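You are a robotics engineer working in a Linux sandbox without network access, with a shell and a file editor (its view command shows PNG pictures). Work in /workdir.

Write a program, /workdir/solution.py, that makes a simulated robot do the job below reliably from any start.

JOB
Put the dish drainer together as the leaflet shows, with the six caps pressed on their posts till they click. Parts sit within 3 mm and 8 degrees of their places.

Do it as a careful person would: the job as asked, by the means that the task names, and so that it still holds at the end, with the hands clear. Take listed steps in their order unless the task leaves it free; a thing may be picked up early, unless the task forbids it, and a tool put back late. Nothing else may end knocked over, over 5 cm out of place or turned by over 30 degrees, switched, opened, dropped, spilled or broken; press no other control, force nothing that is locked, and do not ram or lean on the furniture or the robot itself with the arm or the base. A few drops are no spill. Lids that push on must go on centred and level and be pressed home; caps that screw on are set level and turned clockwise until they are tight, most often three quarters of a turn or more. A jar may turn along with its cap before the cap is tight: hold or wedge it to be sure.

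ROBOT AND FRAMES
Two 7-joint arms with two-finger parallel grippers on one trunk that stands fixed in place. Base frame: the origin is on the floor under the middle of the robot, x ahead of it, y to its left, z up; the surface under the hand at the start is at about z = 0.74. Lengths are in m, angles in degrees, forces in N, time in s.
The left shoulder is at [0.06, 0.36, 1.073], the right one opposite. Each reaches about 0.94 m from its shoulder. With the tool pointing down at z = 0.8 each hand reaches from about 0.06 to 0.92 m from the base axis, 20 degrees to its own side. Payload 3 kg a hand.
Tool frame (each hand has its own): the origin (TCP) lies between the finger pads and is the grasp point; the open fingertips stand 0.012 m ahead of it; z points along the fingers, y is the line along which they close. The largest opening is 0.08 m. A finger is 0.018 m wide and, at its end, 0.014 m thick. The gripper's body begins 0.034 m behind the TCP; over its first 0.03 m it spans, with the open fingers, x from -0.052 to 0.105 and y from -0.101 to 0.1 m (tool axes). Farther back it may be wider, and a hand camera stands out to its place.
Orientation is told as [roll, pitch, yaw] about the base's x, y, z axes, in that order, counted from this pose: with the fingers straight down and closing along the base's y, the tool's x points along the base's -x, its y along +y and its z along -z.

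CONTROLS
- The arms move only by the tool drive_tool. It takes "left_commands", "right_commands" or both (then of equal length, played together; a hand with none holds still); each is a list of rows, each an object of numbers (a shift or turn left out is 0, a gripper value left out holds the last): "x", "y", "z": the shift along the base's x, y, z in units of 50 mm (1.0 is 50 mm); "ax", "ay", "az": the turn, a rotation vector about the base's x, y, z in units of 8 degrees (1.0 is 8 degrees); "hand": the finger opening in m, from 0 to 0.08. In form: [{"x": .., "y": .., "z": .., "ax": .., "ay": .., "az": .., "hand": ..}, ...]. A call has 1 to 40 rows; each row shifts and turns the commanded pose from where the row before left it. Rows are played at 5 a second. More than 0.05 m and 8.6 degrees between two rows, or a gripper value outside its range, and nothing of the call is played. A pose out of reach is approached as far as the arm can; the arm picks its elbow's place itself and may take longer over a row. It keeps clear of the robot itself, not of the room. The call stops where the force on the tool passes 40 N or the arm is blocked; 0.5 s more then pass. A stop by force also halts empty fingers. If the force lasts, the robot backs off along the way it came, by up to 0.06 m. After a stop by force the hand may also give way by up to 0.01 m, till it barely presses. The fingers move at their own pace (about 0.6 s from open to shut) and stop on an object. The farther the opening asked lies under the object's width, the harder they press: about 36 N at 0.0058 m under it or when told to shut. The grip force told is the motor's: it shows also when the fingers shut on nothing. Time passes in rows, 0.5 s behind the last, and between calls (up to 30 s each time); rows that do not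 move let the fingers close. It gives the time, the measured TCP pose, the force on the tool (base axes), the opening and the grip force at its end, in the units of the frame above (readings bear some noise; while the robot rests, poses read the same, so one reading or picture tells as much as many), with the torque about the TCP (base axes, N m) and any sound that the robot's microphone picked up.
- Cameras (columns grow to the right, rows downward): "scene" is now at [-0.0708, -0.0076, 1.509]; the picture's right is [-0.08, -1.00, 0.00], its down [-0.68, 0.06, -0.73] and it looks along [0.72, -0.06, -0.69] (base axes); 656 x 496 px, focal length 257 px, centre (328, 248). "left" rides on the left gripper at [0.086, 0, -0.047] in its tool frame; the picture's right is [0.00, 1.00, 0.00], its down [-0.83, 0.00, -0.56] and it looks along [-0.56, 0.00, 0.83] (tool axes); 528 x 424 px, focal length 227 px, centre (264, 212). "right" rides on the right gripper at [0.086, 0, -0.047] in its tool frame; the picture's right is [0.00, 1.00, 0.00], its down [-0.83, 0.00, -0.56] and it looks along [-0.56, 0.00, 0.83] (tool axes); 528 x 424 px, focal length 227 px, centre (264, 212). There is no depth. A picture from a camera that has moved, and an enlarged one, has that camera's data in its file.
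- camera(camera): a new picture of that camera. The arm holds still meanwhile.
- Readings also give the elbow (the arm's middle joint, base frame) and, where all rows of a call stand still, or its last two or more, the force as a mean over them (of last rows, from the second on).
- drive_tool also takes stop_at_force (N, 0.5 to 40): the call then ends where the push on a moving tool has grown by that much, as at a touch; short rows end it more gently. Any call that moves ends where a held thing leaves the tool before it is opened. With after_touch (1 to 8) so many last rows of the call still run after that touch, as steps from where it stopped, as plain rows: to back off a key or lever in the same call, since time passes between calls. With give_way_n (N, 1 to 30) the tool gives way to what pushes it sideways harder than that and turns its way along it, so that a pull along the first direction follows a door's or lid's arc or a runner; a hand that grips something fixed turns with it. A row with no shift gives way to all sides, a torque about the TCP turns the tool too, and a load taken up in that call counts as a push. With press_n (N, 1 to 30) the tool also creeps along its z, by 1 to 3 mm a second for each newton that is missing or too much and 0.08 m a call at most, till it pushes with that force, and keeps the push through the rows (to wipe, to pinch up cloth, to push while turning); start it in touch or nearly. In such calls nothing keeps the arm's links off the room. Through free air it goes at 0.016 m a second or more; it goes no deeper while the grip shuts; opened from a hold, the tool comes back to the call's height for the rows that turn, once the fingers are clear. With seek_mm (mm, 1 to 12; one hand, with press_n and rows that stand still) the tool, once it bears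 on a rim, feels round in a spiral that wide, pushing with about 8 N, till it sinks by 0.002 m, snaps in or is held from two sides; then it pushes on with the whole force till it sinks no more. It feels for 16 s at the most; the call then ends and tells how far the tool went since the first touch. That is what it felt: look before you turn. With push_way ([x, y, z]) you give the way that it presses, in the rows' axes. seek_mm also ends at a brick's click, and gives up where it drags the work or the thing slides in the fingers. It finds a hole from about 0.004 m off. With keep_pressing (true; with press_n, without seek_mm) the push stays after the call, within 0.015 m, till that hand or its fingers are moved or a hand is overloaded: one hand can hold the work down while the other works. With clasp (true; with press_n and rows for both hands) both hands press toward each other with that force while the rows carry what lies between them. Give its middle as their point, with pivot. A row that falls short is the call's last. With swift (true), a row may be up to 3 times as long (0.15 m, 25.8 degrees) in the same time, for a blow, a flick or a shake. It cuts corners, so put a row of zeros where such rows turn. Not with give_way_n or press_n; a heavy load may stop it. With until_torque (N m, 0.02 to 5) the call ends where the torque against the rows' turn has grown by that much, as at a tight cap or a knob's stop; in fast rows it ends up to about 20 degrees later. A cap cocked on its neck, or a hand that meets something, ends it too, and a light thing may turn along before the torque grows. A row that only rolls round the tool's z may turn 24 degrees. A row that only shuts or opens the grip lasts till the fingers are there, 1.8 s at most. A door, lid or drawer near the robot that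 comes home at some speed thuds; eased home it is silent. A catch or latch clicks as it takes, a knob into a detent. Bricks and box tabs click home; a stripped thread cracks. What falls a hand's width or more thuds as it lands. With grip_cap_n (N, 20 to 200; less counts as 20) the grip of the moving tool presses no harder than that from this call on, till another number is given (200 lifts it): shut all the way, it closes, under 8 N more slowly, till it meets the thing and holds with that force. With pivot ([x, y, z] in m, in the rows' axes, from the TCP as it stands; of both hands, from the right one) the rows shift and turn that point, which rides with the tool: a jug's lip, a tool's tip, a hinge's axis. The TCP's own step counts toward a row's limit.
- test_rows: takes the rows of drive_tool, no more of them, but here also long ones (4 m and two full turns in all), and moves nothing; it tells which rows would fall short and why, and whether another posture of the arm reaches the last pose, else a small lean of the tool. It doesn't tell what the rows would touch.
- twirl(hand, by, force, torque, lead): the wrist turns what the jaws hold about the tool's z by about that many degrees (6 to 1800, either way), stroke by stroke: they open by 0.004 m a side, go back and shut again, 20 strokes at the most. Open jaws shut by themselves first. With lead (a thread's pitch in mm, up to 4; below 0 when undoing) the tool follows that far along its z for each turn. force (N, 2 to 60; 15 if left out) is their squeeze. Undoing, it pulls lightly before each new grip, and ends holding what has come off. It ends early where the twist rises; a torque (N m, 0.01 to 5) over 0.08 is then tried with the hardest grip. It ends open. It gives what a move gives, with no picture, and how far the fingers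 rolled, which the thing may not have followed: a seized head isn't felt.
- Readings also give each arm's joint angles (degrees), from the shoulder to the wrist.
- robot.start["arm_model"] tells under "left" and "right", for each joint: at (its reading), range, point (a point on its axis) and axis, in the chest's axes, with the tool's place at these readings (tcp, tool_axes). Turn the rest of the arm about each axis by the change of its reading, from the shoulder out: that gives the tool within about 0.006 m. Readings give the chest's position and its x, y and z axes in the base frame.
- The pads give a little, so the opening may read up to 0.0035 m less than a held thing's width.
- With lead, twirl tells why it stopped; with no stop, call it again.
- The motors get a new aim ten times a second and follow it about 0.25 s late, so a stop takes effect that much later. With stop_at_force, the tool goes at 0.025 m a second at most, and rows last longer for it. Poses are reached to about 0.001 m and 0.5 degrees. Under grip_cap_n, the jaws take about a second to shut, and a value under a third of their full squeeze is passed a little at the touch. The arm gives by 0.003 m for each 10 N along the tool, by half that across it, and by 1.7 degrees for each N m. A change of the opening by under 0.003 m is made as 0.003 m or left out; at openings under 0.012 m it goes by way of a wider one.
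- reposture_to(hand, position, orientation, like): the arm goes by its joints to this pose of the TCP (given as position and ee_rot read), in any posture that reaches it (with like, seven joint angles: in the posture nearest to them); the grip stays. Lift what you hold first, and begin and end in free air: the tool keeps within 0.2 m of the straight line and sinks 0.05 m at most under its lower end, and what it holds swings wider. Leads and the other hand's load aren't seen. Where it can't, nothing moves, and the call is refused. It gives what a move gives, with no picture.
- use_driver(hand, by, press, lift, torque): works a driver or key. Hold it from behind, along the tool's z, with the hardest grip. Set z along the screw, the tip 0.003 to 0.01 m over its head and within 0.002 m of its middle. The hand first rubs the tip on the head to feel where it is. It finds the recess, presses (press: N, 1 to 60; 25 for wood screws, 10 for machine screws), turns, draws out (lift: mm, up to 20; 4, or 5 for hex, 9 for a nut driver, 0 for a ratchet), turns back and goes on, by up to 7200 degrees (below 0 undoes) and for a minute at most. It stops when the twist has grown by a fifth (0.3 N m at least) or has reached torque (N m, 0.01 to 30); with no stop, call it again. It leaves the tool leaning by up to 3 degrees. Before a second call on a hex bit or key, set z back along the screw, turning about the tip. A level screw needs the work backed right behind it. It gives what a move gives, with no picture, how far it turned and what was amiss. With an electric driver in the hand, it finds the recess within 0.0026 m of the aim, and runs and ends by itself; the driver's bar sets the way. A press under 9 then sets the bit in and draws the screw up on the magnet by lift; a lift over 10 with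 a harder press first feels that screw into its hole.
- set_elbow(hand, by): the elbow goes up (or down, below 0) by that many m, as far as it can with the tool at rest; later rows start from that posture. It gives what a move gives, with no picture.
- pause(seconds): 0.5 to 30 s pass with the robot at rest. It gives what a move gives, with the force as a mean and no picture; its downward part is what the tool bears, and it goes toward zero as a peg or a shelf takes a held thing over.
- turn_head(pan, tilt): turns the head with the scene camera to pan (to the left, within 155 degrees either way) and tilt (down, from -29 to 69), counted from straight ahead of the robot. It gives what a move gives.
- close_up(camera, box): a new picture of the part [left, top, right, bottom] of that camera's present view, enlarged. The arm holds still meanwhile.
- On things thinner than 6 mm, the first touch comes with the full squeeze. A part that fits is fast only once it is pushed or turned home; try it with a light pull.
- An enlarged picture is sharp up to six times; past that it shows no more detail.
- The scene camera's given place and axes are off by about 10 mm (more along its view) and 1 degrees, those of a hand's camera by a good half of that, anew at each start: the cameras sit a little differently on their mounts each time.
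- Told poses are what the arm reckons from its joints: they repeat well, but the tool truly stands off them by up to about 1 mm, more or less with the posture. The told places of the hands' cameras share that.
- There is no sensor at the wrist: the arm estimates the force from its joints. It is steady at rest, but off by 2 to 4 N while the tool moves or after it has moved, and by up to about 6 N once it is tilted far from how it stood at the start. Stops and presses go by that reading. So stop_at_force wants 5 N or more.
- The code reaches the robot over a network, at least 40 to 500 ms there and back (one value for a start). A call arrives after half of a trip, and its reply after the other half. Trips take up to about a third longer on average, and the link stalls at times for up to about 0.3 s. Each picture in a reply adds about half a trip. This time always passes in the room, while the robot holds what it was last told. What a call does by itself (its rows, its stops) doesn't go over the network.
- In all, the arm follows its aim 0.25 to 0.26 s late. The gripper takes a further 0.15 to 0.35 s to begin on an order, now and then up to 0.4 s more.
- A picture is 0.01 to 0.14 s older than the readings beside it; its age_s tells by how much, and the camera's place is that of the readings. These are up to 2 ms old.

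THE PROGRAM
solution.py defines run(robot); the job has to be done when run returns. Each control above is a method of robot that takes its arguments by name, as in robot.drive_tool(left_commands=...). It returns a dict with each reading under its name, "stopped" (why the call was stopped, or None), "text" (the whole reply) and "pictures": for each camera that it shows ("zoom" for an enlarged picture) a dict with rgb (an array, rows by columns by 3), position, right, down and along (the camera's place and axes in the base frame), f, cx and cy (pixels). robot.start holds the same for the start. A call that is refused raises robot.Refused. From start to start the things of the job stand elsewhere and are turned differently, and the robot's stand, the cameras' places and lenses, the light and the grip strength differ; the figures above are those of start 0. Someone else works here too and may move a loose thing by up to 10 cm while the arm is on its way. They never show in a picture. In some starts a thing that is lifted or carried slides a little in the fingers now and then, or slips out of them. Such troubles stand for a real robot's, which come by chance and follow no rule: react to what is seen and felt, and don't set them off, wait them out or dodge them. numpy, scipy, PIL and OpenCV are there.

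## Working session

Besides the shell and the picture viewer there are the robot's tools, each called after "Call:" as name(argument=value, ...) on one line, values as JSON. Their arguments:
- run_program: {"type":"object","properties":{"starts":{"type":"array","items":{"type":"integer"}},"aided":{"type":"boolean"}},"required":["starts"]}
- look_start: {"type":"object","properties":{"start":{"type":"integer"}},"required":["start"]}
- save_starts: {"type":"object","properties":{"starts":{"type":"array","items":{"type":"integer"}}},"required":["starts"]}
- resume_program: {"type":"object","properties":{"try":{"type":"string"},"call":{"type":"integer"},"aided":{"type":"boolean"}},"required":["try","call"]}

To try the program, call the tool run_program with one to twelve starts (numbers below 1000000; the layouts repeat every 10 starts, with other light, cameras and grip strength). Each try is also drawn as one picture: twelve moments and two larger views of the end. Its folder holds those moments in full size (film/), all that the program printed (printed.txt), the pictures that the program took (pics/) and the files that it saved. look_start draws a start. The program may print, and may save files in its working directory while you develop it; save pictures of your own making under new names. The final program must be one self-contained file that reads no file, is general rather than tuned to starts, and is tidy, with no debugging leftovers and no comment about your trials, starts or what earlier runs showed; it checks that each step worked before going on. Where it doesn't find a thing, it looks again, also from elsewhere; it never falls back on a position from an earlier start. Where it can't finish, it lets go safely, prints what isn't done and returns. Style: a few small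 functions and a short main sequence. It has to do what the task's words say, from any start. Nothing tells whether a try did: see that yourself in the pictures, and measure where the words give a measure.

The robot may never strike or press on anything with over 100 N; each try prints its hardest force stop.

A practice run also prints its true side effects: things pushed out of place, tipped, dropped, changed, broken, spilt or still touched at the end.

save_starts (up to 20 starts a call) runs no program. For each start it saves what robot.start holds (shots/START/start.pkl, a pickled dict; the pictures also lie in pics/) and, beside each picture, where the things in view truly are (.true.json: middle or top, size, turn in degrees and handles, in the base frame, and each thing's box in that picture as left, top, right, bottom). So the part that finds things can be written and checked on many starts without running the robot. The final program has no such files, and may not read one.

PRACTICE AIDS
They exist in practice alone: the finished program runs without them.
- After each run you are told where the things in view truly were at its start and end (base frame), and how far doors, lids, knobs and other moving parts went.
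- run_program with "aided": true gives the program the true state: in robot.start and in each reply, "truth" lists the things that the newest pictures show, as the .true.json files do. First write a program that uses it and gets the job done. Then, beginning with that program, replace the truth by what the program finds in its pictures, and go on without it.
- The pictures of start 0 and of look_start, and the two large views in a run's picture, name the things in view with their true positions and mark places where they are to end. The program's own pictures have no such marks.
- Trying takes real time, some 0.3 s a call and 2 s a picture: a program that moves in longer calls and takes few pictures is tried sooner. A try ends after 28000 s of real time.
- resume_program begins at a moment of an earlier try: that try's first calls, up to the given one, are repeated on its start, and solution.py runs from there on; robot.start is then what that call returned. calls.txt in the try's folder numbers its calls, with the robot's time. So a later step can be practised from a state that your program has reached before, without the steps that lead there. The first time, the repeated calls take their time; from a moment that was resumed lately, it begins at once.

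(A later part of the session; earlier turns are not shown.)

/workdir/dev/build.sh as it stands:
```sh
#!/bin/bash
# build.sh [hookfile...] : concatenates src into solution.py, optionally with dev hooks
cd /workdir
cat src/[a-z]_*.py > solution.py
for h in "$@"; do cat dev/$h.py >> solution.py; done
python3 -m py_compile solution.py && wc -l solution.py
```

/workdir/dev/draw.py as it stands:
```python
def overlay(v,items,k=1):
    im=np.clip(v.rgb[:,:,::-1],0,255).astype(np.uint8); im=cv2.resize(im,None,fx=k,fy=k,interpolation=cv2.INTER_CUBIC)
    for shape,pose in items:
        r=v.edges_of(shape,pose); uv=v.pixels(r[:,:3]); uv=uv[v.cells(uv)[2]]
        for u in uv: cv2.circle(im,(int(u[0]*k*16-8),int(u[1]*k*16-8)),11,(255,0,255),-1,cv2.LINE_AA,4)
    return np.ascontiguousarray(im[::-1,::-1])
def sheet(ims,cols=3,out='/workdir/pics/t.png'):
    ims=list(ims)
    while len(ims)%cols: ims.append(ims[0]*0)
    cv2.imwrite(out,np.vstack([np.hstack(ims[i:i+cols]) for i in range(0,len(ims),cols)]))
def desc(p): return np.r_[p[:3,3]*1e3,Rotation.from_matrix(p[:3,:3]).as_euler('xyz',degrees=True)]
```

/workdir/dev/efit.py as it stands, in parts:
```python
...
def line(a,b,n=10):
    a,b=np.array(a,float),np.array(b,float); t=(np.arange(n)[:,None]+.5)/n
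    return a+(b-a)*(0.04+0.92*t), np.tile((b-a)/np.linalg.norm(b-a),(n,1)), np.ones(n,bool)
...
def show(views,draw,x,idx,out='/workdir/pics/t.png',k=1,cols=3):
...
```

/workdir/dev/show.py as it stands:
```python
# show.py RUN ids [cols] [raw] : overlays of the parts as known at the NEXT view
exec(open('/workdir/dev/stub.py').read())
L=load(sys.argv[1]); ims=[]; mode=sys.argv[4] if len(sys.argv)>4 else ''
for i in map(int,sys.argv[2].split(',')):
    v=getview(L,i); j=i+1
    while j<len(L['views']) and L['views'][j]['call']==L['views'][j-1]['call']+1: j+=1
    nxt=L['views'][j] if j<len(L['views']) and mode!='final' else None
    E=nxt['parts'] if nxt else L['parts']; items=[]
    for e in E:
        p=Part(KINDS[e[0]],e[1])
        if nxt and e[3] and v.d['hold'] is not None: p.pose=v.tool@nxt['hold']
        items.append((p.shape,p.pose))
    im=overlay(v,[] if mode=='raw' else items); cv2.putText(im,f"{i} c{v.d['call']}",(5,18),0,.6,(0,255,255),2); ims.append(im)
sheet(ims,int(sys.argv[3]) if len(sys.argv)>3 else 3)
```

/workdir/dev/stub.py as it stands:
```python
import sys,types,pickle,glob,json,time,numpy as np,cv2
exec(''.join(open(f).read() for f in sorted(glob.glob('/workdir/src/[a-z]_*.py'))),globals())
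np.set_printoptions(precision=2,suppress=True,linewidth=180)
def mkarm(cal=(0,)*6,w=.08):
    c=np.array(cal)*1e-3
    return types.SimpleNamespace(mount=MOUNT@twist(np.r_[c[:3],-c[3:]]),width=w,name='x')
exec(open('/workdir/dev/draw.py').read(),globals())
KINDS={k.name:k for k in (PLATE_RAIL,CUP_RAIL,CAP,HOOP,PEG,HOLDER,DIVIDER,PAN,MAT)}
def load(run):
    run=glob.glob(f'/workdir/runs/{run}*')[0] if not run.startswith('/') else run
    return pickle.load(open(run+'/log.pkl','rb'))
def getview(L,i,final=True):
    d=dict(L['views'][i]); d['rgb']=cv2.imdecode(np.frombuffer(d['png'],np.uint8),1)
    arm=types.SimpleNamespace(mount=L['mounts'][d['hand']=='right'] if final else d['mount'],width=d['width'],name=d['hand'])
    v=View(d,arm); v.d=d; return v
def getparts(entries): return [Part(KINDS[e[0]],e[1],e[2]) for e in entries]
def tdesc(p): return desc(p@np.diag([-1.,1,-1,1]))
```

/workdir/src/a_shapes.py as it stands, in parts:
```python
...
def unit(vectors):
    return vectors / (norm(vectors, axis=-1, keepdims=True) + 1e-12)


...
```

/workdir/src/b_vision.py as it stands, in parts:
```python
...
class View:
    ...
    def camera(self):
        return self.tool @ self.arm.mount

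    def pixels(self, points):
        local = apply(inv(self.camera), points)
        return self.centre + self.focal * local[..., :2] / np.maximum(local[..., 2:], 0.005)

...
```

Call:
run_program(starts=[12,13,14,15,16,17,18,19])

```text
start 12: the program ran to its end; ended at 29 s after 18 calls; force stops 1, the hardest at 40 N; side effects: none; picture: runs/010_start12/film.png
truly, at the start (base frame, m): plate rail middle [0.645, 0.328, 0.751], turned -90.0 degrees; plate rail middle [0.699, 0.328, 0.751], turned -90.0 degrees; cup rail middle [0.753, 0.327, 0.751], turned -90.0 degrees; plate hoop middle [0.63, -0.396, 0.791], turned -90.0 degrees; plate hoop middle [0.682, -0.396, 0.791], turned -90.0 degrees; plate hoop middle [0.734, -0.396, 0.791], turned -90.0 degrees; plate hoop middle [0.786, -0.396, 0.791], turned -90.0 degrees; plate hoop middle [0.838, -0.396, 0.791], turned -90.0 degrees; plate hoop middle [0.89, -0.396, 0.791], turned -90.0 degrees; cup peg middle [0.812, 0.327, 0.802], turned -90.0 degrees; cup peg middle [0.812, 0.277, 0.802], turned -90.0 degrees; cup peg middle [0.812, 0.227, 0.802], turned -90.0 degrees; cutlery holder middle [0.857, 0.409, 0.786], turned 99.0 degrees; cutlery divider middle [0.892, 0.271, 0.794], turned -90.0 degrees; post cap middle [0.667, -0.279, 0.752], turned 59.0 degrees; post cap middle [0.632, -0.266, 0.752], turned 103.0 degrees
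truly, at the end (base frame, m): plate rail middle [0.645, 0.328, 0.751], turned -90.0 degrees; plate rail middle [0.699, 0.328, 0.751], turned -90.0 degrees; cup rail middle [0.753, 0.327, 0.751], turned -90.0 degrees; plate hoop middle [0.63, -0.396, 0.791], turned -90.0 degrees; plate hoop middle [0.682, -0.396, 0.791], turned -90.0 degrees; plate hoop middle [0.734, -0.396, 0.791], turned -90.0 degrees; plate hoop middle [0.786, -0.396, 0.791], turned -90.0 degrees; plate hoop middle [0.838, -0.396, 0.791], turned -90.0 degrees; plate hoop middle [0.89, -0.396, 0.791], turned -90.0 degrees; cup peg middle [0.812, 0.327, 0.802], turned -90.0 degrees; cup peg middle [0.812, 0.277, 0.802], turned -90.0 degrees; cup peg middle [0.812, 0.227, 0.802], turned -90.0 degrees; cutlery holder middle [0.857, 0.409, 0.786], turned 99.0 degrees; cutlery divider middle [0.892, 0.271, 0.794], turned -90.0 degrees; post cap middle [0.667, -0.279, 0.752], turned 59.0 degrees; post cap middle [0.632, -0.266, 0.752], turned 103.0 degrees
   call 18 t 29.2 STOP stopped in row 7 (right hand): the force on the tool passed its limit at 40 N (the readings are from after the stop); the commanded pose is now the me
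Traceback (most recent call last):
  File "solution.py", line 1022, in run
    try: _run(_Spy(robot))
         ~~~~^^^^^^^^^^^^^
  File "solution.py", line 978, in run
    edge = survey_all(bench)
  File "solution.py", line 968, in survey_all
    survey_side(bench, bench.right, {HOOP: 6}, {CAP: 6, MAT: 1})
    ~~~~~~~~~~~^^^^^^^^^^^^^^^^^^^^^^^^^^^^^^^^^^^^^^^^^^^^^^^^^
  File "solution.py", line 946, in survey_side
    views = tour(bench, arm, np.mean([part.middle for part in parts], axis=0), 0.22,
  File "solution.py", line 899, in tour
    travel(bench, arm, tool)
    ~~~~~~^^^^^^^^^^^^^^^^^^
  File "solution.py", line 879, in travel
    raise Trouble(f"the {arm.name} arm was stopped on its way")
<run_path>.Trouble: the right arm was stopped on its way

calls 18 views 8 real 42

start 13: the program ran to its end; ended at 35 s after 18 calls; force stops 1, the hardest at 40 N; side effects: upright freezer door is still touched; picture: runs/010_start13/film.png
truly, at the start (base frame, m): plate rail middle [0.616, 0.358, 0.751], turned -89.0 degrees; plate rail middle [0.67, 0.359, 0.751], turned -89.0 degrees; cup rail middle [0.724, 0.359, 0.751], turned -89.0 degrees; plate hoop middle [0.629, -0.36, 0.791], turned -96.0 degrees; plate hoop middle [0.681, -0.365, 0.791], turned -96.0 degrees; plate hoop middle [0.732, -0.371, 0.791], turned -96.0 degrees; plate hoop middle [0.784, -0.376, 0.791], turned -96.0 degrees; plate hoop middle [0.836, -0.382, 0.791], turned -96.0 degrees; plate hoop middle [0.887, -0.387, 0.791], turned -96.0 degrees; cup peg middle [0.783, 0.36, 0.802], turned -89.0 degrees; cup peg middle [0.784, 0.31, 0.802], turned -89.0 degrees; cup peg middle [0.784, 0.26, 0.802], turned -89.0 degrees; cutlery holder middle [0.849, 0.419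, 0.786], turned -177.0 degrees; cutlery divider middle [0.864, 0.305, 0.794], turned -89.0 degrees; post cap middle [0.709, -0.257, 0.752], turned -68.0 degrees; post cap middle [0.644, -0.223, 0.752], turned 89.0 degrees
truly, at the end (base frame, m): plate rail middle [0.616, 0.358, 0.751], turned -89.0 degrees; plate rail middle [0.67, 0.359, 0.751], turned -89.0 degrees; cup rail middle [0.724, 0.359, 0.751], turned -89.0 degrees; plate hoop middle [0.629, -0.36, 0.791], turned -96.0 degrees; plate hoop middle [0.681, -0.365, 0.791], turned -96.0 degrees; plate hoop middle [0.732, -0.371, 0.791], turned -96.0 degrees; plate hoop middle [0.784, -0.376, 0.791], turned -96.0 degrees; plate hoop middle [0.836, -0.382, 0.791], turned -96.0 degrees; plate hoop middle [0.887, -0.387, 0.791], turned -96.0 degrees; cup peg middle [0.783, 0.36, 0.802], turned -89.0 degrees; cup peg middle [0.784, 0.31, 0.802], turned -89.0 degrees; cup peg middle [0.784, 0.26, 0.802], turned -89.0 degrees; cutlery holder middle [0.849, 0.419, 0.786], turned -177.0 degrees; cutlery divider middle [0.864, 0.305, 0.794], turned -89.0 degrees; post cap middle [0.709, -0.257, 0.752], turned -68.0 degrees; post cap middle [0.644, -0.223, 0.752], turned 89.0 degrees
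   call 18 t 34.5 STOP stopped in row 7 (right hand): the force on the tool passed its limit at 40 N (the readings are from after the stop); the commanded pose is now the me
Traceback (most recent call last):
  File "solution.py", line 1022, in run
    try: _run(_Spy(robot))
         ~~~~^^^^^^^^^^^^^
  File "solution.py", line 978, in run
    edge = survey_all(bench)
  File "solution.py", line 968, in survey_all
    survey_side(bench, bench.right, {HOOP: 6}, {CAP: 6, MAT: 1})
    ~~~~~~~~~~~^^^^^^^^^^^^^^^^^^^^^^^^^^^^^^^^^^^^^^^^^^^^^^^^^
  File "solution.py", line 946, in survey_side
    views = tour(bench, arm, np.mean([part.middle for part in parts], axis=0), 0.22,
  File "solution.py", line 899, in tour
    travel(bench, arm, tool)
    ~~~~~~^^^^^^^^^^^^^^^^^^
  File "solution.py", line 879, in travel
    raise Trouble(f"the {arm.name} arm was stopped on its way")
<run_path>.Trouble: the right arm was stopped on its way

calls 18 views 8 real 43

start 14: the program ran to its end; ended at 34 s after 18 calls; force stops 0; side effects: upright freezer door is still touched; picture: runs/010_start14/film.png
truly, at the start (base frame, m): plate rail middle [0.646, 0.274, 0.751], turned -91.0 degrees; plate rail middle [0.7, 0.273, 0.751], turned -91.0 degrees; cup rail middle [0.754, 0.272, 0.751], turned -91.0 degrees; plate hoop middle [0.63, -0.446, 0.791], turned -90.0 degrees; plate hoop middle [0.682, -0.446, 0.791], turned -90.0 degrees; plate hoop middle [0.734, -0.446, 0.791], turned -90.0 degrees; plate hoop middle [0.786, -0.446, 0.791], turned -90.0 degrees; plate hoop middle [0.838, -0.446, 0.791], turned -90.0 degrees; plate hoop middle [0.89, -0.446, 0.791], turned -90.0 degrees; cup peg middle [0.813, 0.27, 0.802], turned -91.0 degrees;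 cup peg middle [0.812, 0.22, 0.802], turned -91.0 degrees; cup peg middle [0.811, 0.17, 0.802], turned -91.0 degrees; cutlery holder middle [0.883, 0.362, 0.786], turned -77.0 degrees; cutlery divider middle [0.892, 0.214, 0.794], turned -91.0 degrees; post cap middle [0.657, -0.56, 0.748], turned -63.0 degrees; post cap middle [0.637, -0.307, 0.752], turned 85.0 degrees
truly, at the end (base frame, m): plate rail middle [0.646, 0.274, 0.751], turned -91.0 degrees; plate rail middle [0.7, 0.273, 0.751], turned -91.0 degrees; cup rail middle [0.754, 0.272, 0.751], turned -91.0 degrees; plate hoop middle [0.63, -0.446, 0.791], turned -90.0 degrees; plate hoop middle [0.682, -0.446, 0.791], turned -90.0 degrees; plate hoop middle [0.734, -0.446, 0.791], turned -90.0 degrees; plate hoop middle [0.786, -0.446, 0.791], turned -90.0 degrees; plate hoop middle [0.838, -0.446, 0.791], turned -90.0 degrees; plate hoop middle [0.89, -0.446, 0.791], turned -90.0 degrees; cup peg middle [0.813, 0.27, 0.802], turned -91.0 degrees; cup peg middle [0.812, 0.22, 0.802], turned -91.0 degrees; cup peg middle [0.811, 0.17, 0.802], turned -91.0 degrees; cutlery holder middle [0.883, 0.362, 0.786], turned -77.0 degrees; cutlery divider middle [0.892, 0.214, 0.794], turned -91.0 degrees; post cap middle [0.657, -0.56, 0.748], turned -63.0 degrees; post cap middle [0.637, -0.307, 0.752], turned 85.0 degrees
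   call 18 t 33.4 STOP stopped in row 7 (right hand): the arm was blocked; the commanded pose is now the measured one
Traceback (most recent call last):
  File "solution.py", line 1022, in run
    try: _run(_Spy(robot))
         ~~~~^^^^^^^^^^^^^
  File "solution.py", line 978, in run
    edge = survey_all(bench)
  File "solution.py", line 968, in survey_all
    survey_side(bench, bench.right, {HOOP: 6}, {CAP: 6, MAT: 1})
    ~~~~~~~~~~~^^^^^^^^^^^^^^^^^^^^^^^^^^^^^^^^^^^^^^^^^^^^^^^^^
  File "solution.py", line 946, in survey_side
    views = tour(bench, arm, np.mean([part.middle for part in parts], axis=0), 0.22,
  File "solution.py", line 899, in tour
    travel(bench, arm, tool)
    ~~~~~~^^^^^^^^^^^^^^^^^^
  File "solution.py", line 879, in travel
    raise Trouble(f"the {arm.name} arm was stopped on its way")
<run_path>.Trouble: the right arm was stopped on its way

calls 18 views 8 real 46

start 15: the program ran to its end; ended at 28 s after 18 calls; force stops 0; side effects: upright freezer door is still touched; picture: runs/010_start15/film.png
truly, at the start (base frame, m): plate rail middle [0.626, 0.426, 0.751], turned -93.0 degrees; plate rail middle [0.68, 0.423, 0.751], turned -93.0 degrees; cup rail middle [0.734, 0.42, 0.751], turned -93.0 degrees; plate hoop middle [0.635, -0.287, 0.791], turned -92.0 degrees; plate hoop middle [0.687, -0.289, 0.791], turned -92.0 degrees; plate hoop middle [0.739, -0.291, 0.791], turned -92.0 degrees; plate hoop middle [0.791, -0.293, 0.791], turned -92.0 degrees; plate hoop middle [0.843, -0.296, 0.791], turned -92.0 degrees; plate hoop middle [0.895, -0.298, 0.791], turned -92.0 degrees; cup peg middle [0.793, 0.417, 0.802], turned -93.0 degrees; cup peg middle [0.79, 0.367, 0.802], turned -93.0 degrees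; cup peg middle [0.788, 0.317, 0.802], turned -93.0 degrees; cutlery holder middle [0.857, 0.504, 0.786], turned -125.0 degrees; cutlery divider middle [0.87, 0.358, 0.794], turned -93.0 degrees; post cap middle [0.616, -0.182, 0.752], turned -3.0 degrees; post cap middle [0.699, -0.147, 0.752], turned 59.0 degrees
truly, at the end (base frame, m): plate rail middle [0.626, 0.426, 0.751], turned -93.0 degrees; plate rail middle [0.68, 0.423, 0.751], turned -93.0 degrees; cup rail middle [0.734, 0.42, 0.751], turned -93.0 degrees; plate hoop middle [0.635, -0.287, 0.791], turned -92.0 degrees; plate hoop middle [0.687, -0.289, 0.791], turned -92.0 degrees; plate hoop middle [0.739, -0.291, 0.791], turned -92.0 degrees; plate hoop middle [0.791, -0.293, 0.791], turned -92.0 degrees; plate hoop middle [0.843, -0.296, 0.791], turned -92.0 degrees; plate hoop middle [0.895, -0.298, 0.791], turned -92.0 degrees; cup peg middle [0.793, 0.417, 0.802], turned -93.0 degrees; cup peg middle [0.79, 0.367, 0.802], turned -93.0 degrees; cup peg middle [0.788, 0.317, 0.802], turned -93.0 degrees; cutlery holder middle [0.857, 0.504, 0.786], turned -125.0 degrees; cutlery divider middle [0.87, 0.358, 0.794], turned -93.0 degrees; post cap middle [0.616, -0.182, 0.752], turned -3.0 degrees; post cap middle [0.699, -0.147, 0.752], turned 59.0 degrees
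   call 18 t 28.3 STOP stopped in row 8 (right hand): the arm was blocked; the commanded pose is now the measured one
Traceback (most recent call last):
  File "solution.py", line 1022, in run
    try: _run(_Spy(robot))
         ~~~~^^^^^^^^^^^^^
  File "solution.py", line 978, in run
    edge = survey_all(bench)
  File "solution.py", line 968, in survey_all
    survey_side(bench, bench.right, {HOOP: 6}, {CAP: 6, MAT: 1})
    ~~~~~~~~~~~^^^^^^^^^^^^^^^^^^^^^^^^^^^^^^^^^^^^^^^^^^^^^^^^^
  File "solution.py", line 946, in survey_side
    views = tour(bench, arm, np.mean([part.middle for part in parts], axis=0), 0.22,
  File "solution.py", line 899, in tour
    travel(bench, arm, tool)
    ~~~~~~^^^^^^^^^^^^^^^^^^
  File "solution.py", line 879, in travel
    raise Trouble(f"the {arm.name} arm was stopped on its way")
<run_path>.Trouble: the right arm was stopped on its way

calls 18 views 8 real 42

start 16: the program ran to its end; ended at 28 s after 18 calls; force stops 1, the hardest at 40 N; side effects: upright freezer door is still touched; picture: runs/010_start16/film.png
truly, at the start (base frame, m): plate rail middle [0.628, 0.316, 0.751], turned -90.0 degrees; plate rail middle [0.682, 0.316, 0.751], turned -90.0 degrees; cup rail middle [0.736, 0.316, 0.751], turned -90.0 degrees; plate hoop middle [0.639, -0.4, 0.791], turned -92.0 degrees; plate hoop middle [0.691, -0.402, 0.791], turned -92.0 degrees; plate hoop middle [0.743, -0.403, 0.791], turned -92.0 degrees; plate hoop middle [0.795, -0.405, 0.791], turned -92.0 degrees; plate hoop middle [0.847, -0.406, 0.791], turned -92.0 degrees; plate hoop middle [0.899, -0.408, 0.791], turned -92.0 degrees; cup peg middle [0.795, 0.316, 0.802], turned -90.0 degrees; cup peg middle [0.795, 0.266, 0.802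], turned -90.0 degrees; cup peg middle [0.795, 0.216, 0.802], turned -90.0 degrees; cutlery holder middle [0.831, 0.382, 0.786], turned -95.0 degrees; cutlery divider middle [0.875, 0.261, 0.794], turned -90.0 degrees; post cap middle [0.61, -0.429, 0.752], turned 86.0 degrees; post cap middle [0.65, -0.286, 0.752], turned 157.0 degrees
truly, at the end (base frame, m): plate rail middle [0.628, 0.316, 0.751], turned -90.0 degrees; plate rail middle [0.682, 0.316, 0.751], turned -90.0 degrees; cup rail middle [0.736, 0.316, 0.751], turned -90.0 degrees; plate hoop middle [0.639, -0.4, 0.791], turned -92.0 degrees; plate hoop middle [0.691, -0.402, 0.791], turned -92.0 degrees; plate hoop middle [0.743, -0.403, 0.791], turned -92.0 degrees; plate hoop middle [0.795, -0.405, 0.791], turned -92.0 degrees; plate hoop middle [0.847, -0.406, 0.791], turned -92.0 degrees; plate hoop middle [0.899, -0.408, 0.791], turned -92.0 degrees; cup peg middle [0.795, 0.316, 0.802], turned -90.0 degrees; cup peg middle [0.795, 0.266, 0.802], turned -90.0 degrees; cup peg middle [0.795, 0.216, 0.802], turned -90.0 degrees; cutlery holder middle [0.831, 0.382, 0.786], turned -95.0 degrees; cutlery divider middle [0.875, 0.261, 0.794], turned -90.0 degrees; post cap middle [0.61, -0.429, 0.752], turned 86.0 degrees; post cap middle [0.65, -0.286, 0.752], turned 157.0 degrees
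   call 18 t 28.4 STOP stopped in row 7 (right hand): the force on the tool passed its limit at 40 N (the readings are from after the stop); the commanded pose is now the me
Traceback (most recent call last):
  File "solution.py", line 1022, in run
    try: _run(_Spy(robot))
         ~~~~^^^^^^^^^^^^^
  File "solution.py", line 978, in run
    edge = survey_all(bench)
  File "solution.py", line 968, in survey_all
    survey_side(bench, bench.right, {HOOP: 6}, {CAP: 6, MAT: 1})
    ~~~~~~~~~~~^^^^^^^^^^^^^^^^^^^^^^^^^^^^^^^^^^^^^^^^^^^^^^^^^
  File "solution.py", line 946, in survey_side
    views = tour(bench, arm, np.mean([part.middle for part in parts], axis=0), 0.22,
  File "solution.py", line 899, in tour
    travel(bench, arm, tool)
    ~~~~~~^^^^^^^^^^^^^^^^^^
  File "solution.py", line 879, in travel
    raise Trouble(f"the {arm.name} arm was stopped on its way")
<run_path>.Trouble: the right arm was stopped on its way

calls 18 views 8 real 39

start 17: the program ran to its end; ended at 31 s after 18 calls; force stops 0; side effects: upright freezer door is still touched; picture: runs/010_start17/film.png
truly, at the start (base frame, m): plate rail middle [0.622, 0.39, 0.751], turned -92.0 degrees; plate rail middle [0.676, 0.388, 0.751], turned -92.0 degrees; cup rail middle [0.73, 0.387, 0.751], turned -92.0 degrees; plate hoop middle [0.63, -0.346, 0.791], turned -90.0 degrees; plate hoop middle [0.682, -0.346, 0.791], turned -90.0 degrees; plate hoop middle [0.734, -0.346, 0.791], turned -90.0 degrees; plate hoop middle [0.786, -0.346, 0.791], turned -90.0 degrees; plate hoop middle [0.838, -0.346, 0.791], turned -90.0 degrees; plate hoop middle [0.89, -0.346, 0.791], turned -90.0 degrees; cup peg middle [0.789, 0.385, 0.802], turned -92.0 degrees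; cup peg middle [0.787, 0.335, 0.802], turned -92.0 degrees; cup peg middle [0.786, 0.285, 0.802], turned -92.0 degrees; cutlery holder middle [0.856, 0.458, 0.786], turned -2.0 degrees; cutlery divider middle [0.867, 0.328, 0.794], turned -92.0 degrees; post cap middle [0.684, -0.162, 0.752], turned 45.0 degrees; post cap middle [0.613, -0.18, 0.752], turned 62.0 degrees
truly, at the end (base frame, m): plate rail middle [0.622, 0.39, 0.751], turned -92.0 degrees; plate rail middle [0.676, 0.388, 0.751], turned -92.0 degrees; cup rail middle [0.73, 0.387, 0.751], turned -92.0 degrees; plate hoop middle [0.63, -0.346, 0.791], turned -90.0 degrees; plate hoop middle [0.682, -0.346, 0.791], turned -90.0 degrees; plate hoop middle [0.734, -0.346, 0.791], turned -90.0 degrees; plate hoop middle [0.786, -0.346, 0.791], turned -90.0 degrees; plate hoop middle [0.838, -0.346, 0.791], turned -90.0 degrees; plate hoop middle [0.89, -0.346, 0.791], turned -90.0 degrees; cup peg middle [0.789, 0.385, 0.802], turned -92.0 degrees; cup peg middle [0.787, 0.335, 0.802], turned -92.0 degrees; cup peg middle [0.786, 0.285, 0.802], turned -92.0 degrees; cutlery holder middle [0.856, 0.458, 0.786], turned -2.0 degrees; cutlery divider middle [0.867, 0.328, 0.794], turned -92.0 degrees; post cap middle [0.684, -0.162, 0.752], turned 45.0 degrees; post cap middle [0.613, -0.18, 0.752], turned 62.0 degrees
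   call 18 t 31.1 STOP stopped in row 7 (right hand): the arm was blocked; the commanded pose is now the measured one
Traceback (most recent call last):
  File "solution.py", line 1022, in run
    try: _run(_Spy(robot))
         ~~~~^^^^^^^^^^^^^
  File "solution.py", line 978, in run
    edge = survey_all(bench)
  File "solution.py", line 968, in survey_all
    survey_side(bench, bench.right, {HOOP: 6}, {CAP: 6, MAT: 1})
    ~~~~~~~~~~~^^^^^^^^^^^^^^^^^^^^^^^^^^^^^^^^^^^^^^^^^^^^^^^^^
  File "solution.py", line 946, in survey_side
    views = tour(bench, arm, np.mean([part.middle for part in parts], axis=0), 0.22,
  File "solution.py", line 899, in tour
    travel(bench, arm, tool)
    ~~~~~~^^^^^^^^^^^^^^^^^^
  File "solution.py", line 879, in travel
    raise Trouble(f"the {arm.name} arm was stopped on its way")
<run_path>.Trouble: the right arm was stopped on its way

calls 18 views 8 real 44

start 18: the program ran to its end; ended at 32 s after 18 calls; force stops 1, the hardest at 40 N; side effects: none; picture: runs/010_start18/film.png
truly, at the start (base frame, m): plate rail middle [0.614, 0.445, 0.751], turned -89.0 degrees; plate rail middle [0.668, 0.446, 0.751], turned -89.0 degrees; cup rail middle [0.722, 0.446, 0.751], turned -89.0 degrees; plate hoop middle [0.636, -0.324, 0.791], turned -88.0 degrees; plate hoop middle [0.688, -0.322, 0.791], turned -88.0 degrees; plate hoop middle [0.74, -0.32, 0.791], turned -88.0 degrees; plate hoop middle [0.792, -0.317, 0.791], turned -88.0 degrees; plate hoop middle [0.844, -0.315, 0.791], turned -88.0 degrees; plate hoop middle [0.895, -0.313, 0.791], turned -88.0 degrees; cup peg middle [0.781, 0.447, 0.802], turned -89.0 degrees; cup peg middle [0.781, 0.397, 0.802], turned -89.0 degrees; cup peg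 middle [0.782, 0.347, 0.802], turned -89.0 degrees; cutlery holder middle [0.799, 0.516, 0.786], turned 6.0 degrees; cutlery divider middle [0.861, 0.393, 0.794], turned -89.0 degrees; post cap middle [0.679, -0.234, 0.752], turned -123.0 degrees; post cap middle [0.632, -0.148, 0.752], turned 38.0 degrees
truly, at the end (base frame, m): plate rail middle [0.614, 0.445, 0.751], turned -89.0 degrees; plate rail middle [0.668, 0.446, 0.751], turned -89.0 degrees; cup rail middle [0.722, 0.446, 0.751], turned -89.0 degrees; plate hoop middle [0.636, -0.324, 0.791], turned -88.0 degrees; plate hoop middle [0.688, -0.322, 0.791], turned -88.0 degrees; plate hoop middle [0.74, -0.32, 0.791], turned -88.0 degrees; plate hoop middle [0.792, -0.317, 0.791], turned -88.0 degrees; plate hoop middle [0.844, -0.315, 0.791], turned -88.0 degrees; plate hoop middle [0.895, -0.313, 0.791], turned -88.0 degrees; cup peg middle [0.781, 0.447, 0.802], turned -89.0 degrees; cup peg middle [0.781, 0.397, 0.802], turned -89.0 degrees; cup peg middle [0.782, 0.347, 0.802], turned -89.0 degrees; cutlery holder middle [0.799, 0.516, 0.786], turned 6.0 degrees; cutlery divider middle [0.861, 0.393, 0.794], turned -89.0 degrees; post cap middle [0.679, -0.234, 0.752], turned -123.0 degrees; post cap middle [0.632, -0.148, 0.752], turned 38.0 degrees
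   call 18 t 31.4 STOP stopped in row 7 (right hand): the force on the tool passed its limit at 40 N (the readings are from after the stop); the commanded pose is now the me
Traceback (most recent call last):
  File "solution.py", line 1022, in run
    try: _run(_Spy(robot))
         ~~~~^^^^^^^^^^^^^
  File "solution.py", line 978, in run
    edge = survey_all(bench)
  File "solution.py", line 968, in survey_all
    survey_side(bench, bench.right, {HOOP: 6}, {CAP: 6, MAT: 1})
    ~~~~~~~~~~~^^^^^^^^^^^^^^^^^^^^^^^^^^^^^^^^^^^^^^^^^^^^^^^^^
  File "solution.py", line 946, in survey_side
    views = tour(bench, arm, np.mean([part.middle for part in parts], axis=0), 0.22,
  File "solution.py", line 899, in tour
    travel(bench, arm, tool)
    ~~~~~~^^^^^^^^^^^^^^^^^^
  File "solution.py", line 879, in travel
    raise Trouble(f"the {arm.name} arm was stopped on its way")
<run_path>.Trouble: the right arm was stopped on its way

calls 18 views 8 real 39

start 19: the program ran to its end; ended at 30 s after 18 calls; force stops 1, the hardest at 40 N; side effects: upright freezer door is still touched; picture: runs/010_start19/film.png
truly, at the start (base frame, m): plate rail middle [0.62, 0.34, 0.751], turned -93.0 degrees; plate rail middle [0.674, 0.338, 0.751], turned -93.0 degrees; cup rail middle [0.727, 0.335, 0.751], turned -93.0 degrees; plate hoop middle [0.639, -0.422, 0.791], turned -86.0 degrees; plate hoop middle [0.691, -0.418, 0.791], turned -86.0 degrees; plate hoop middle [0.743, -0.415, 0.791], turned -86.0 degrees; plate hoop middle [0.795, -0.411, 0.791], turned -86.0 degrees; plate hoop middle [0.846, -0.407, 0.791], turned -86.0 degrees; plate hoop middle [0.898, -0.404, 0.791], turned -86.0 degrees; cup peg middle [0.786, 0.332, 0.802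], turned -93.0 degrees; cup peg middle [0.784, 0.282, 0.802], turned -93.0 degrees; cup peg middle [0.781, 0.232, 0.802], turned -93.0 degrees; cutlery holder middle [0.855, 0.403, 0.786], turned -3.0 degrees; cutlery divider middle [0.863, 0.272, 0.794], turned -93.0 degrees; post cap middle [0.576, -0.41, 0.748], turned 69.0 degrees; post cap middle [0.651, -0.303, 0.752], turned -172.0 degrees
truly, at the end (base frame, m): plate rail middle [0.62, 0.34, 0.751], turned -93.0 degrees; plate rail middle [0.674, 0.338, 0.751], turned -93.0 degrees; cup rail middle [0.727, 0.335, 0.751], turned -93.0 degrees; plate hoop middle [0.639, -0.422, 0.791], turned -86.0 degrees; plate hoop middle [0.691, -0.418, 0.791], turned -86.0 degrees; plate hoop middle [0.743, -0.415, 0.791], turned -86.0 degrees; plate hoop middle [0.795, -0.411, 0.791], turned -86.0 degrees; plate hoop middle [0.846, -0.407, 0.791], turned -86.0 degrees; plate hoop middle [0.898, -0.404, 0.791], turned -86.0 degrees; cup peg middle [0.786, 0.332, 0.802], turned -93.0 degrees; cup peg middle [0.784, 0.282, 0.802], turned -93.0 degrees; cup peg middle [0.781, 0.232, 0.802], turned -93.0 degrees; cutlery holder middle [0.855, 0.403, 0.786], turned -3.0 degrees; cutlery divider middle [0.863, 0.272, 0.794], turned -93.0 degrees; post cap middle [0.576, -0.41, 0.748], turned 69.0 degrees; post cap middle [0.651, -0.303, 0.752], turned -172.0 degrees
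   call 18 t 29.5 STOP stopped in row 7 (right hand): the force on the tool passed its limit at 40 N (the readings are from after the stop); the commanded pose is now the me
Traceback (most recent call last):
  File "solution.py", line 1022, in run
    try: _run(_Spy(robot))
         ~~~~^^^^^^^^^^^^^
  File "solution.py", line 978, in run
    edge = survey_all(bench)
  File "solution.py", line 968, in survey_all
    survey_side(bench, bench.right, {HOOP: 6}, {CAP: 6, MAT: 1})
    ~~~~~~~~~~~^^^^^^^^^^^^^^^^^^^^^^^^^^^^^^^^^^^^^^^^^^^^^^^^^
  File "solution.py", line 946, in survey_side
    views = tour(bench, arm, np.mean([part.middle for part in parts], axis=0), 0.22,
  File "solution.py", line 899, in tour
    travel(bench, arm, tool)
    ~~~~~~^^^^^^^^^^^^^^^^^^
  File "solution.py", line 879, in travel
    raise Trouble(f"the {arm.name} arm was stopped on its way")
<run_path>.Trouble: the right arm was stopped on its way

calls 18 views 8 real 40
```

```bash
cd /workdir
python3 - <<'E'
import json,glob
seen=set()
for f in sorted(glob.glob('shots/*/pics/*.true.json')):
    for o in json.load(open(f))['things']:
        if not any(k in o['name'] for k in ('rail','hoop','peg','holder','divider','cap')): print(f,o)
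E
python3 - <<'E'
exec(open('/workdir/dev/stub.py').read())
L=load('009_start0'); ims=[]
for i in (0,3,4,5,8,9):
    v=getview(L,i); im=overlay(v,[])
    for y in np.arange(-.58,-.72,-.02):
        u=v.pixels(np.array([(.54,y,.74),(1.1,y,.74)])); u=(v.size-u).astype(int)
        cv2.line(im,tuple(map(int,u[0])),tuple(map(int,u[1])),(255,0,0) if abs(y+.6)<.001 else (0,255,0),1)
    ims.append(im)
sheet(ims)
E
cp pics/t.png pics/t_a.png; python3 -c "
import cv2;a=cv2.imread('/workdir/runs/010_start13/film.png');print(a.shape)"; ls runs/010_start13/film
```

```text
(1000, 1280, 3)
00_0s.png
01_7s.png
02_7s.png
03_13s.png
04_13s.png
05_19s.png
06_19s.png
07_25s.png
08_25s.png
09_32s.png
10_32s.png
11_35s.png
```

View /workdir/pics/t_a.png

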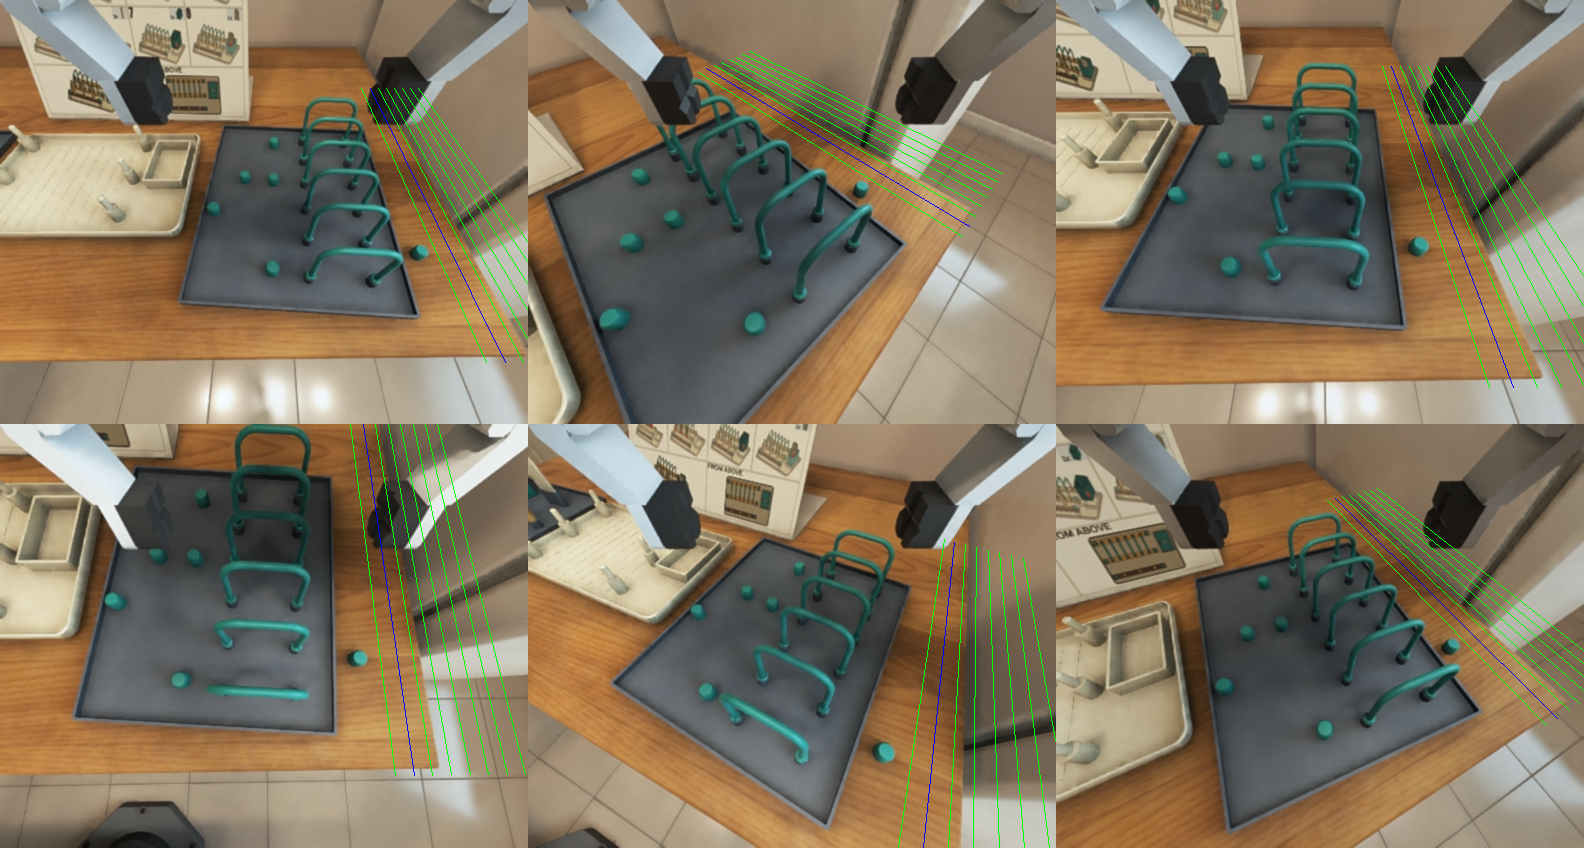

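View /workdir/runs/010_start13/film.png

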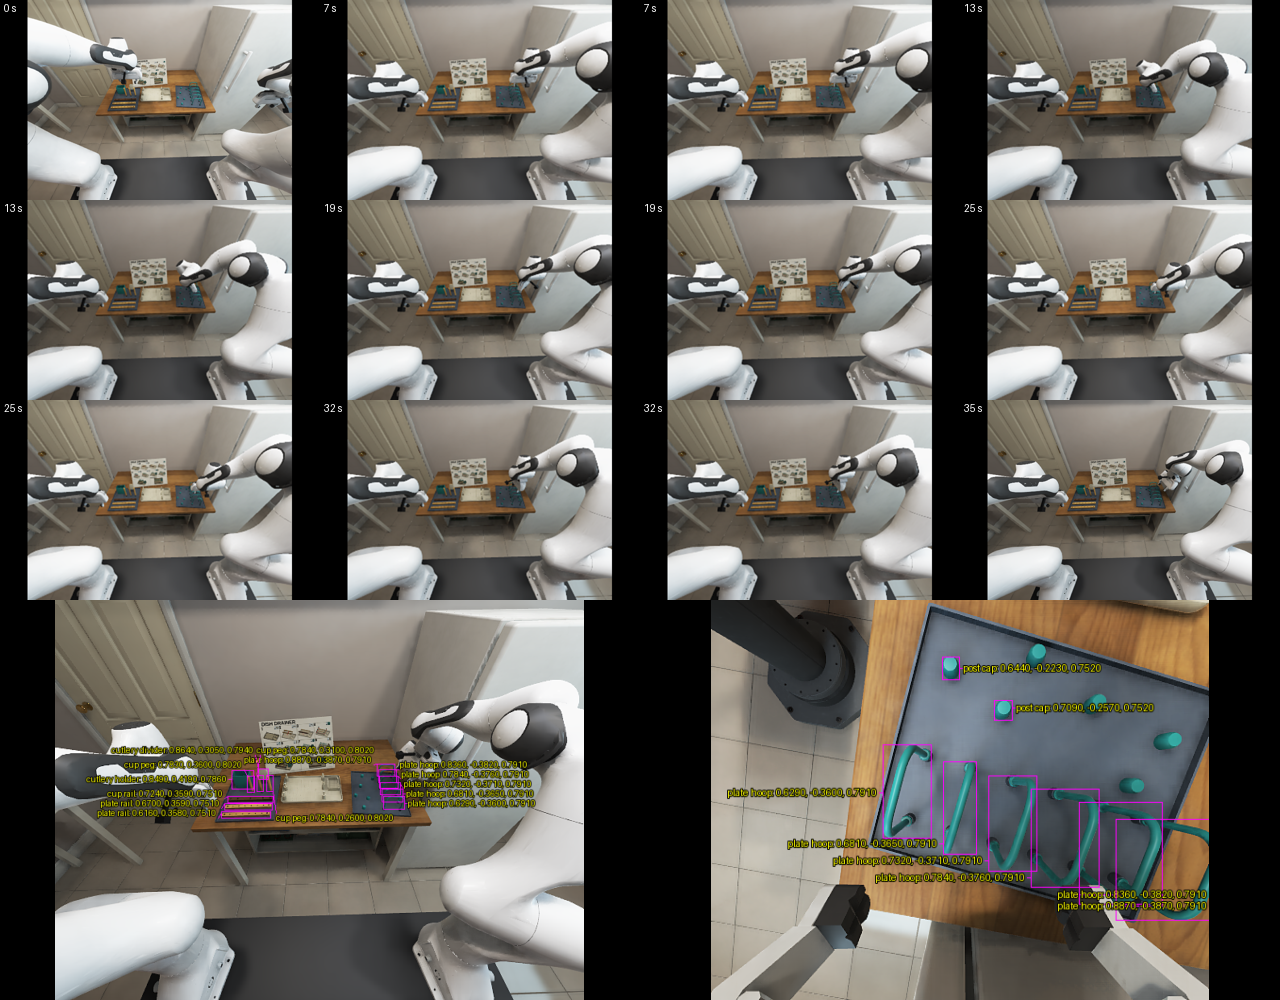

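```bash
cd /workdir; python3 - <<'E'
exec(open('/workdir/dev/stub.py').read())
L=load('009_start0'); A=[];b=[]
for i,u in ((3,(340,130)),(4,(422,215)),(8,(440,324)),(5,(418,192)),(9,(412,178))):
    v=getview(L,i); p=v.size-np.array(u); d=v.camera[:3,:3]@np.r_[(p-v.centre)/v.focal,1]; n=unit(np.array([-d[1],d[0]]))
    A.append(n); b.append(n@v.camera[:2,3])
print(np.linalg.lstsq(np.array(A),np.array(b),rcond=None)[:2])
E
for s in 12 13 15 18; do python3 - <<E
exec(open('/workdir/dev/stub.py').read())
L=load('010_start$s'); h=[p for n,p,_ in L['parts']]; print($s,np.mean([p[:3,3] for p in h],0), [tdesc(getview(L,i).tool) for i in (0,7)])
E
done; python3 dev/show.py 010_start13 0,1,2,3,4,7 3 raw
```

```text
(array([ 0.73, -0.66]), array([0.]))
12 [ 0.77 -0.4   0.75] [array([ 622.19, -340.04,  990.21,   -0.01,    0.13,    0.11]), array([ 679.82, -360.51,  926.6 ,   -0.18,   -0.07,  -79.74])]
13 [ 0.76 -0.37  0.75] [array([ 623.69, -340.33,  990.68,   -0.05,    0.01,   -0.06]), array([ 677.21, -324.33,  925.78,    0.09,    0.21,  -80.08])]
15 [ 0.76 -0.29  0.75] [array([ 621.9 , -340.05,  990.79,   -0.06,    0.01,    0.  ]), array([ 674.67, -250.73,  925.19,    0.24,   -0.06,  -80.08])]
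18 [ 0.77 -0.32  0.74] [array([ 622.43, -340.09,  990.45,    0.05,   -0.03,    0.05]), array([ 683.69, -288.75,  924.76,    0.02,    0.36,  -80.18])]
```

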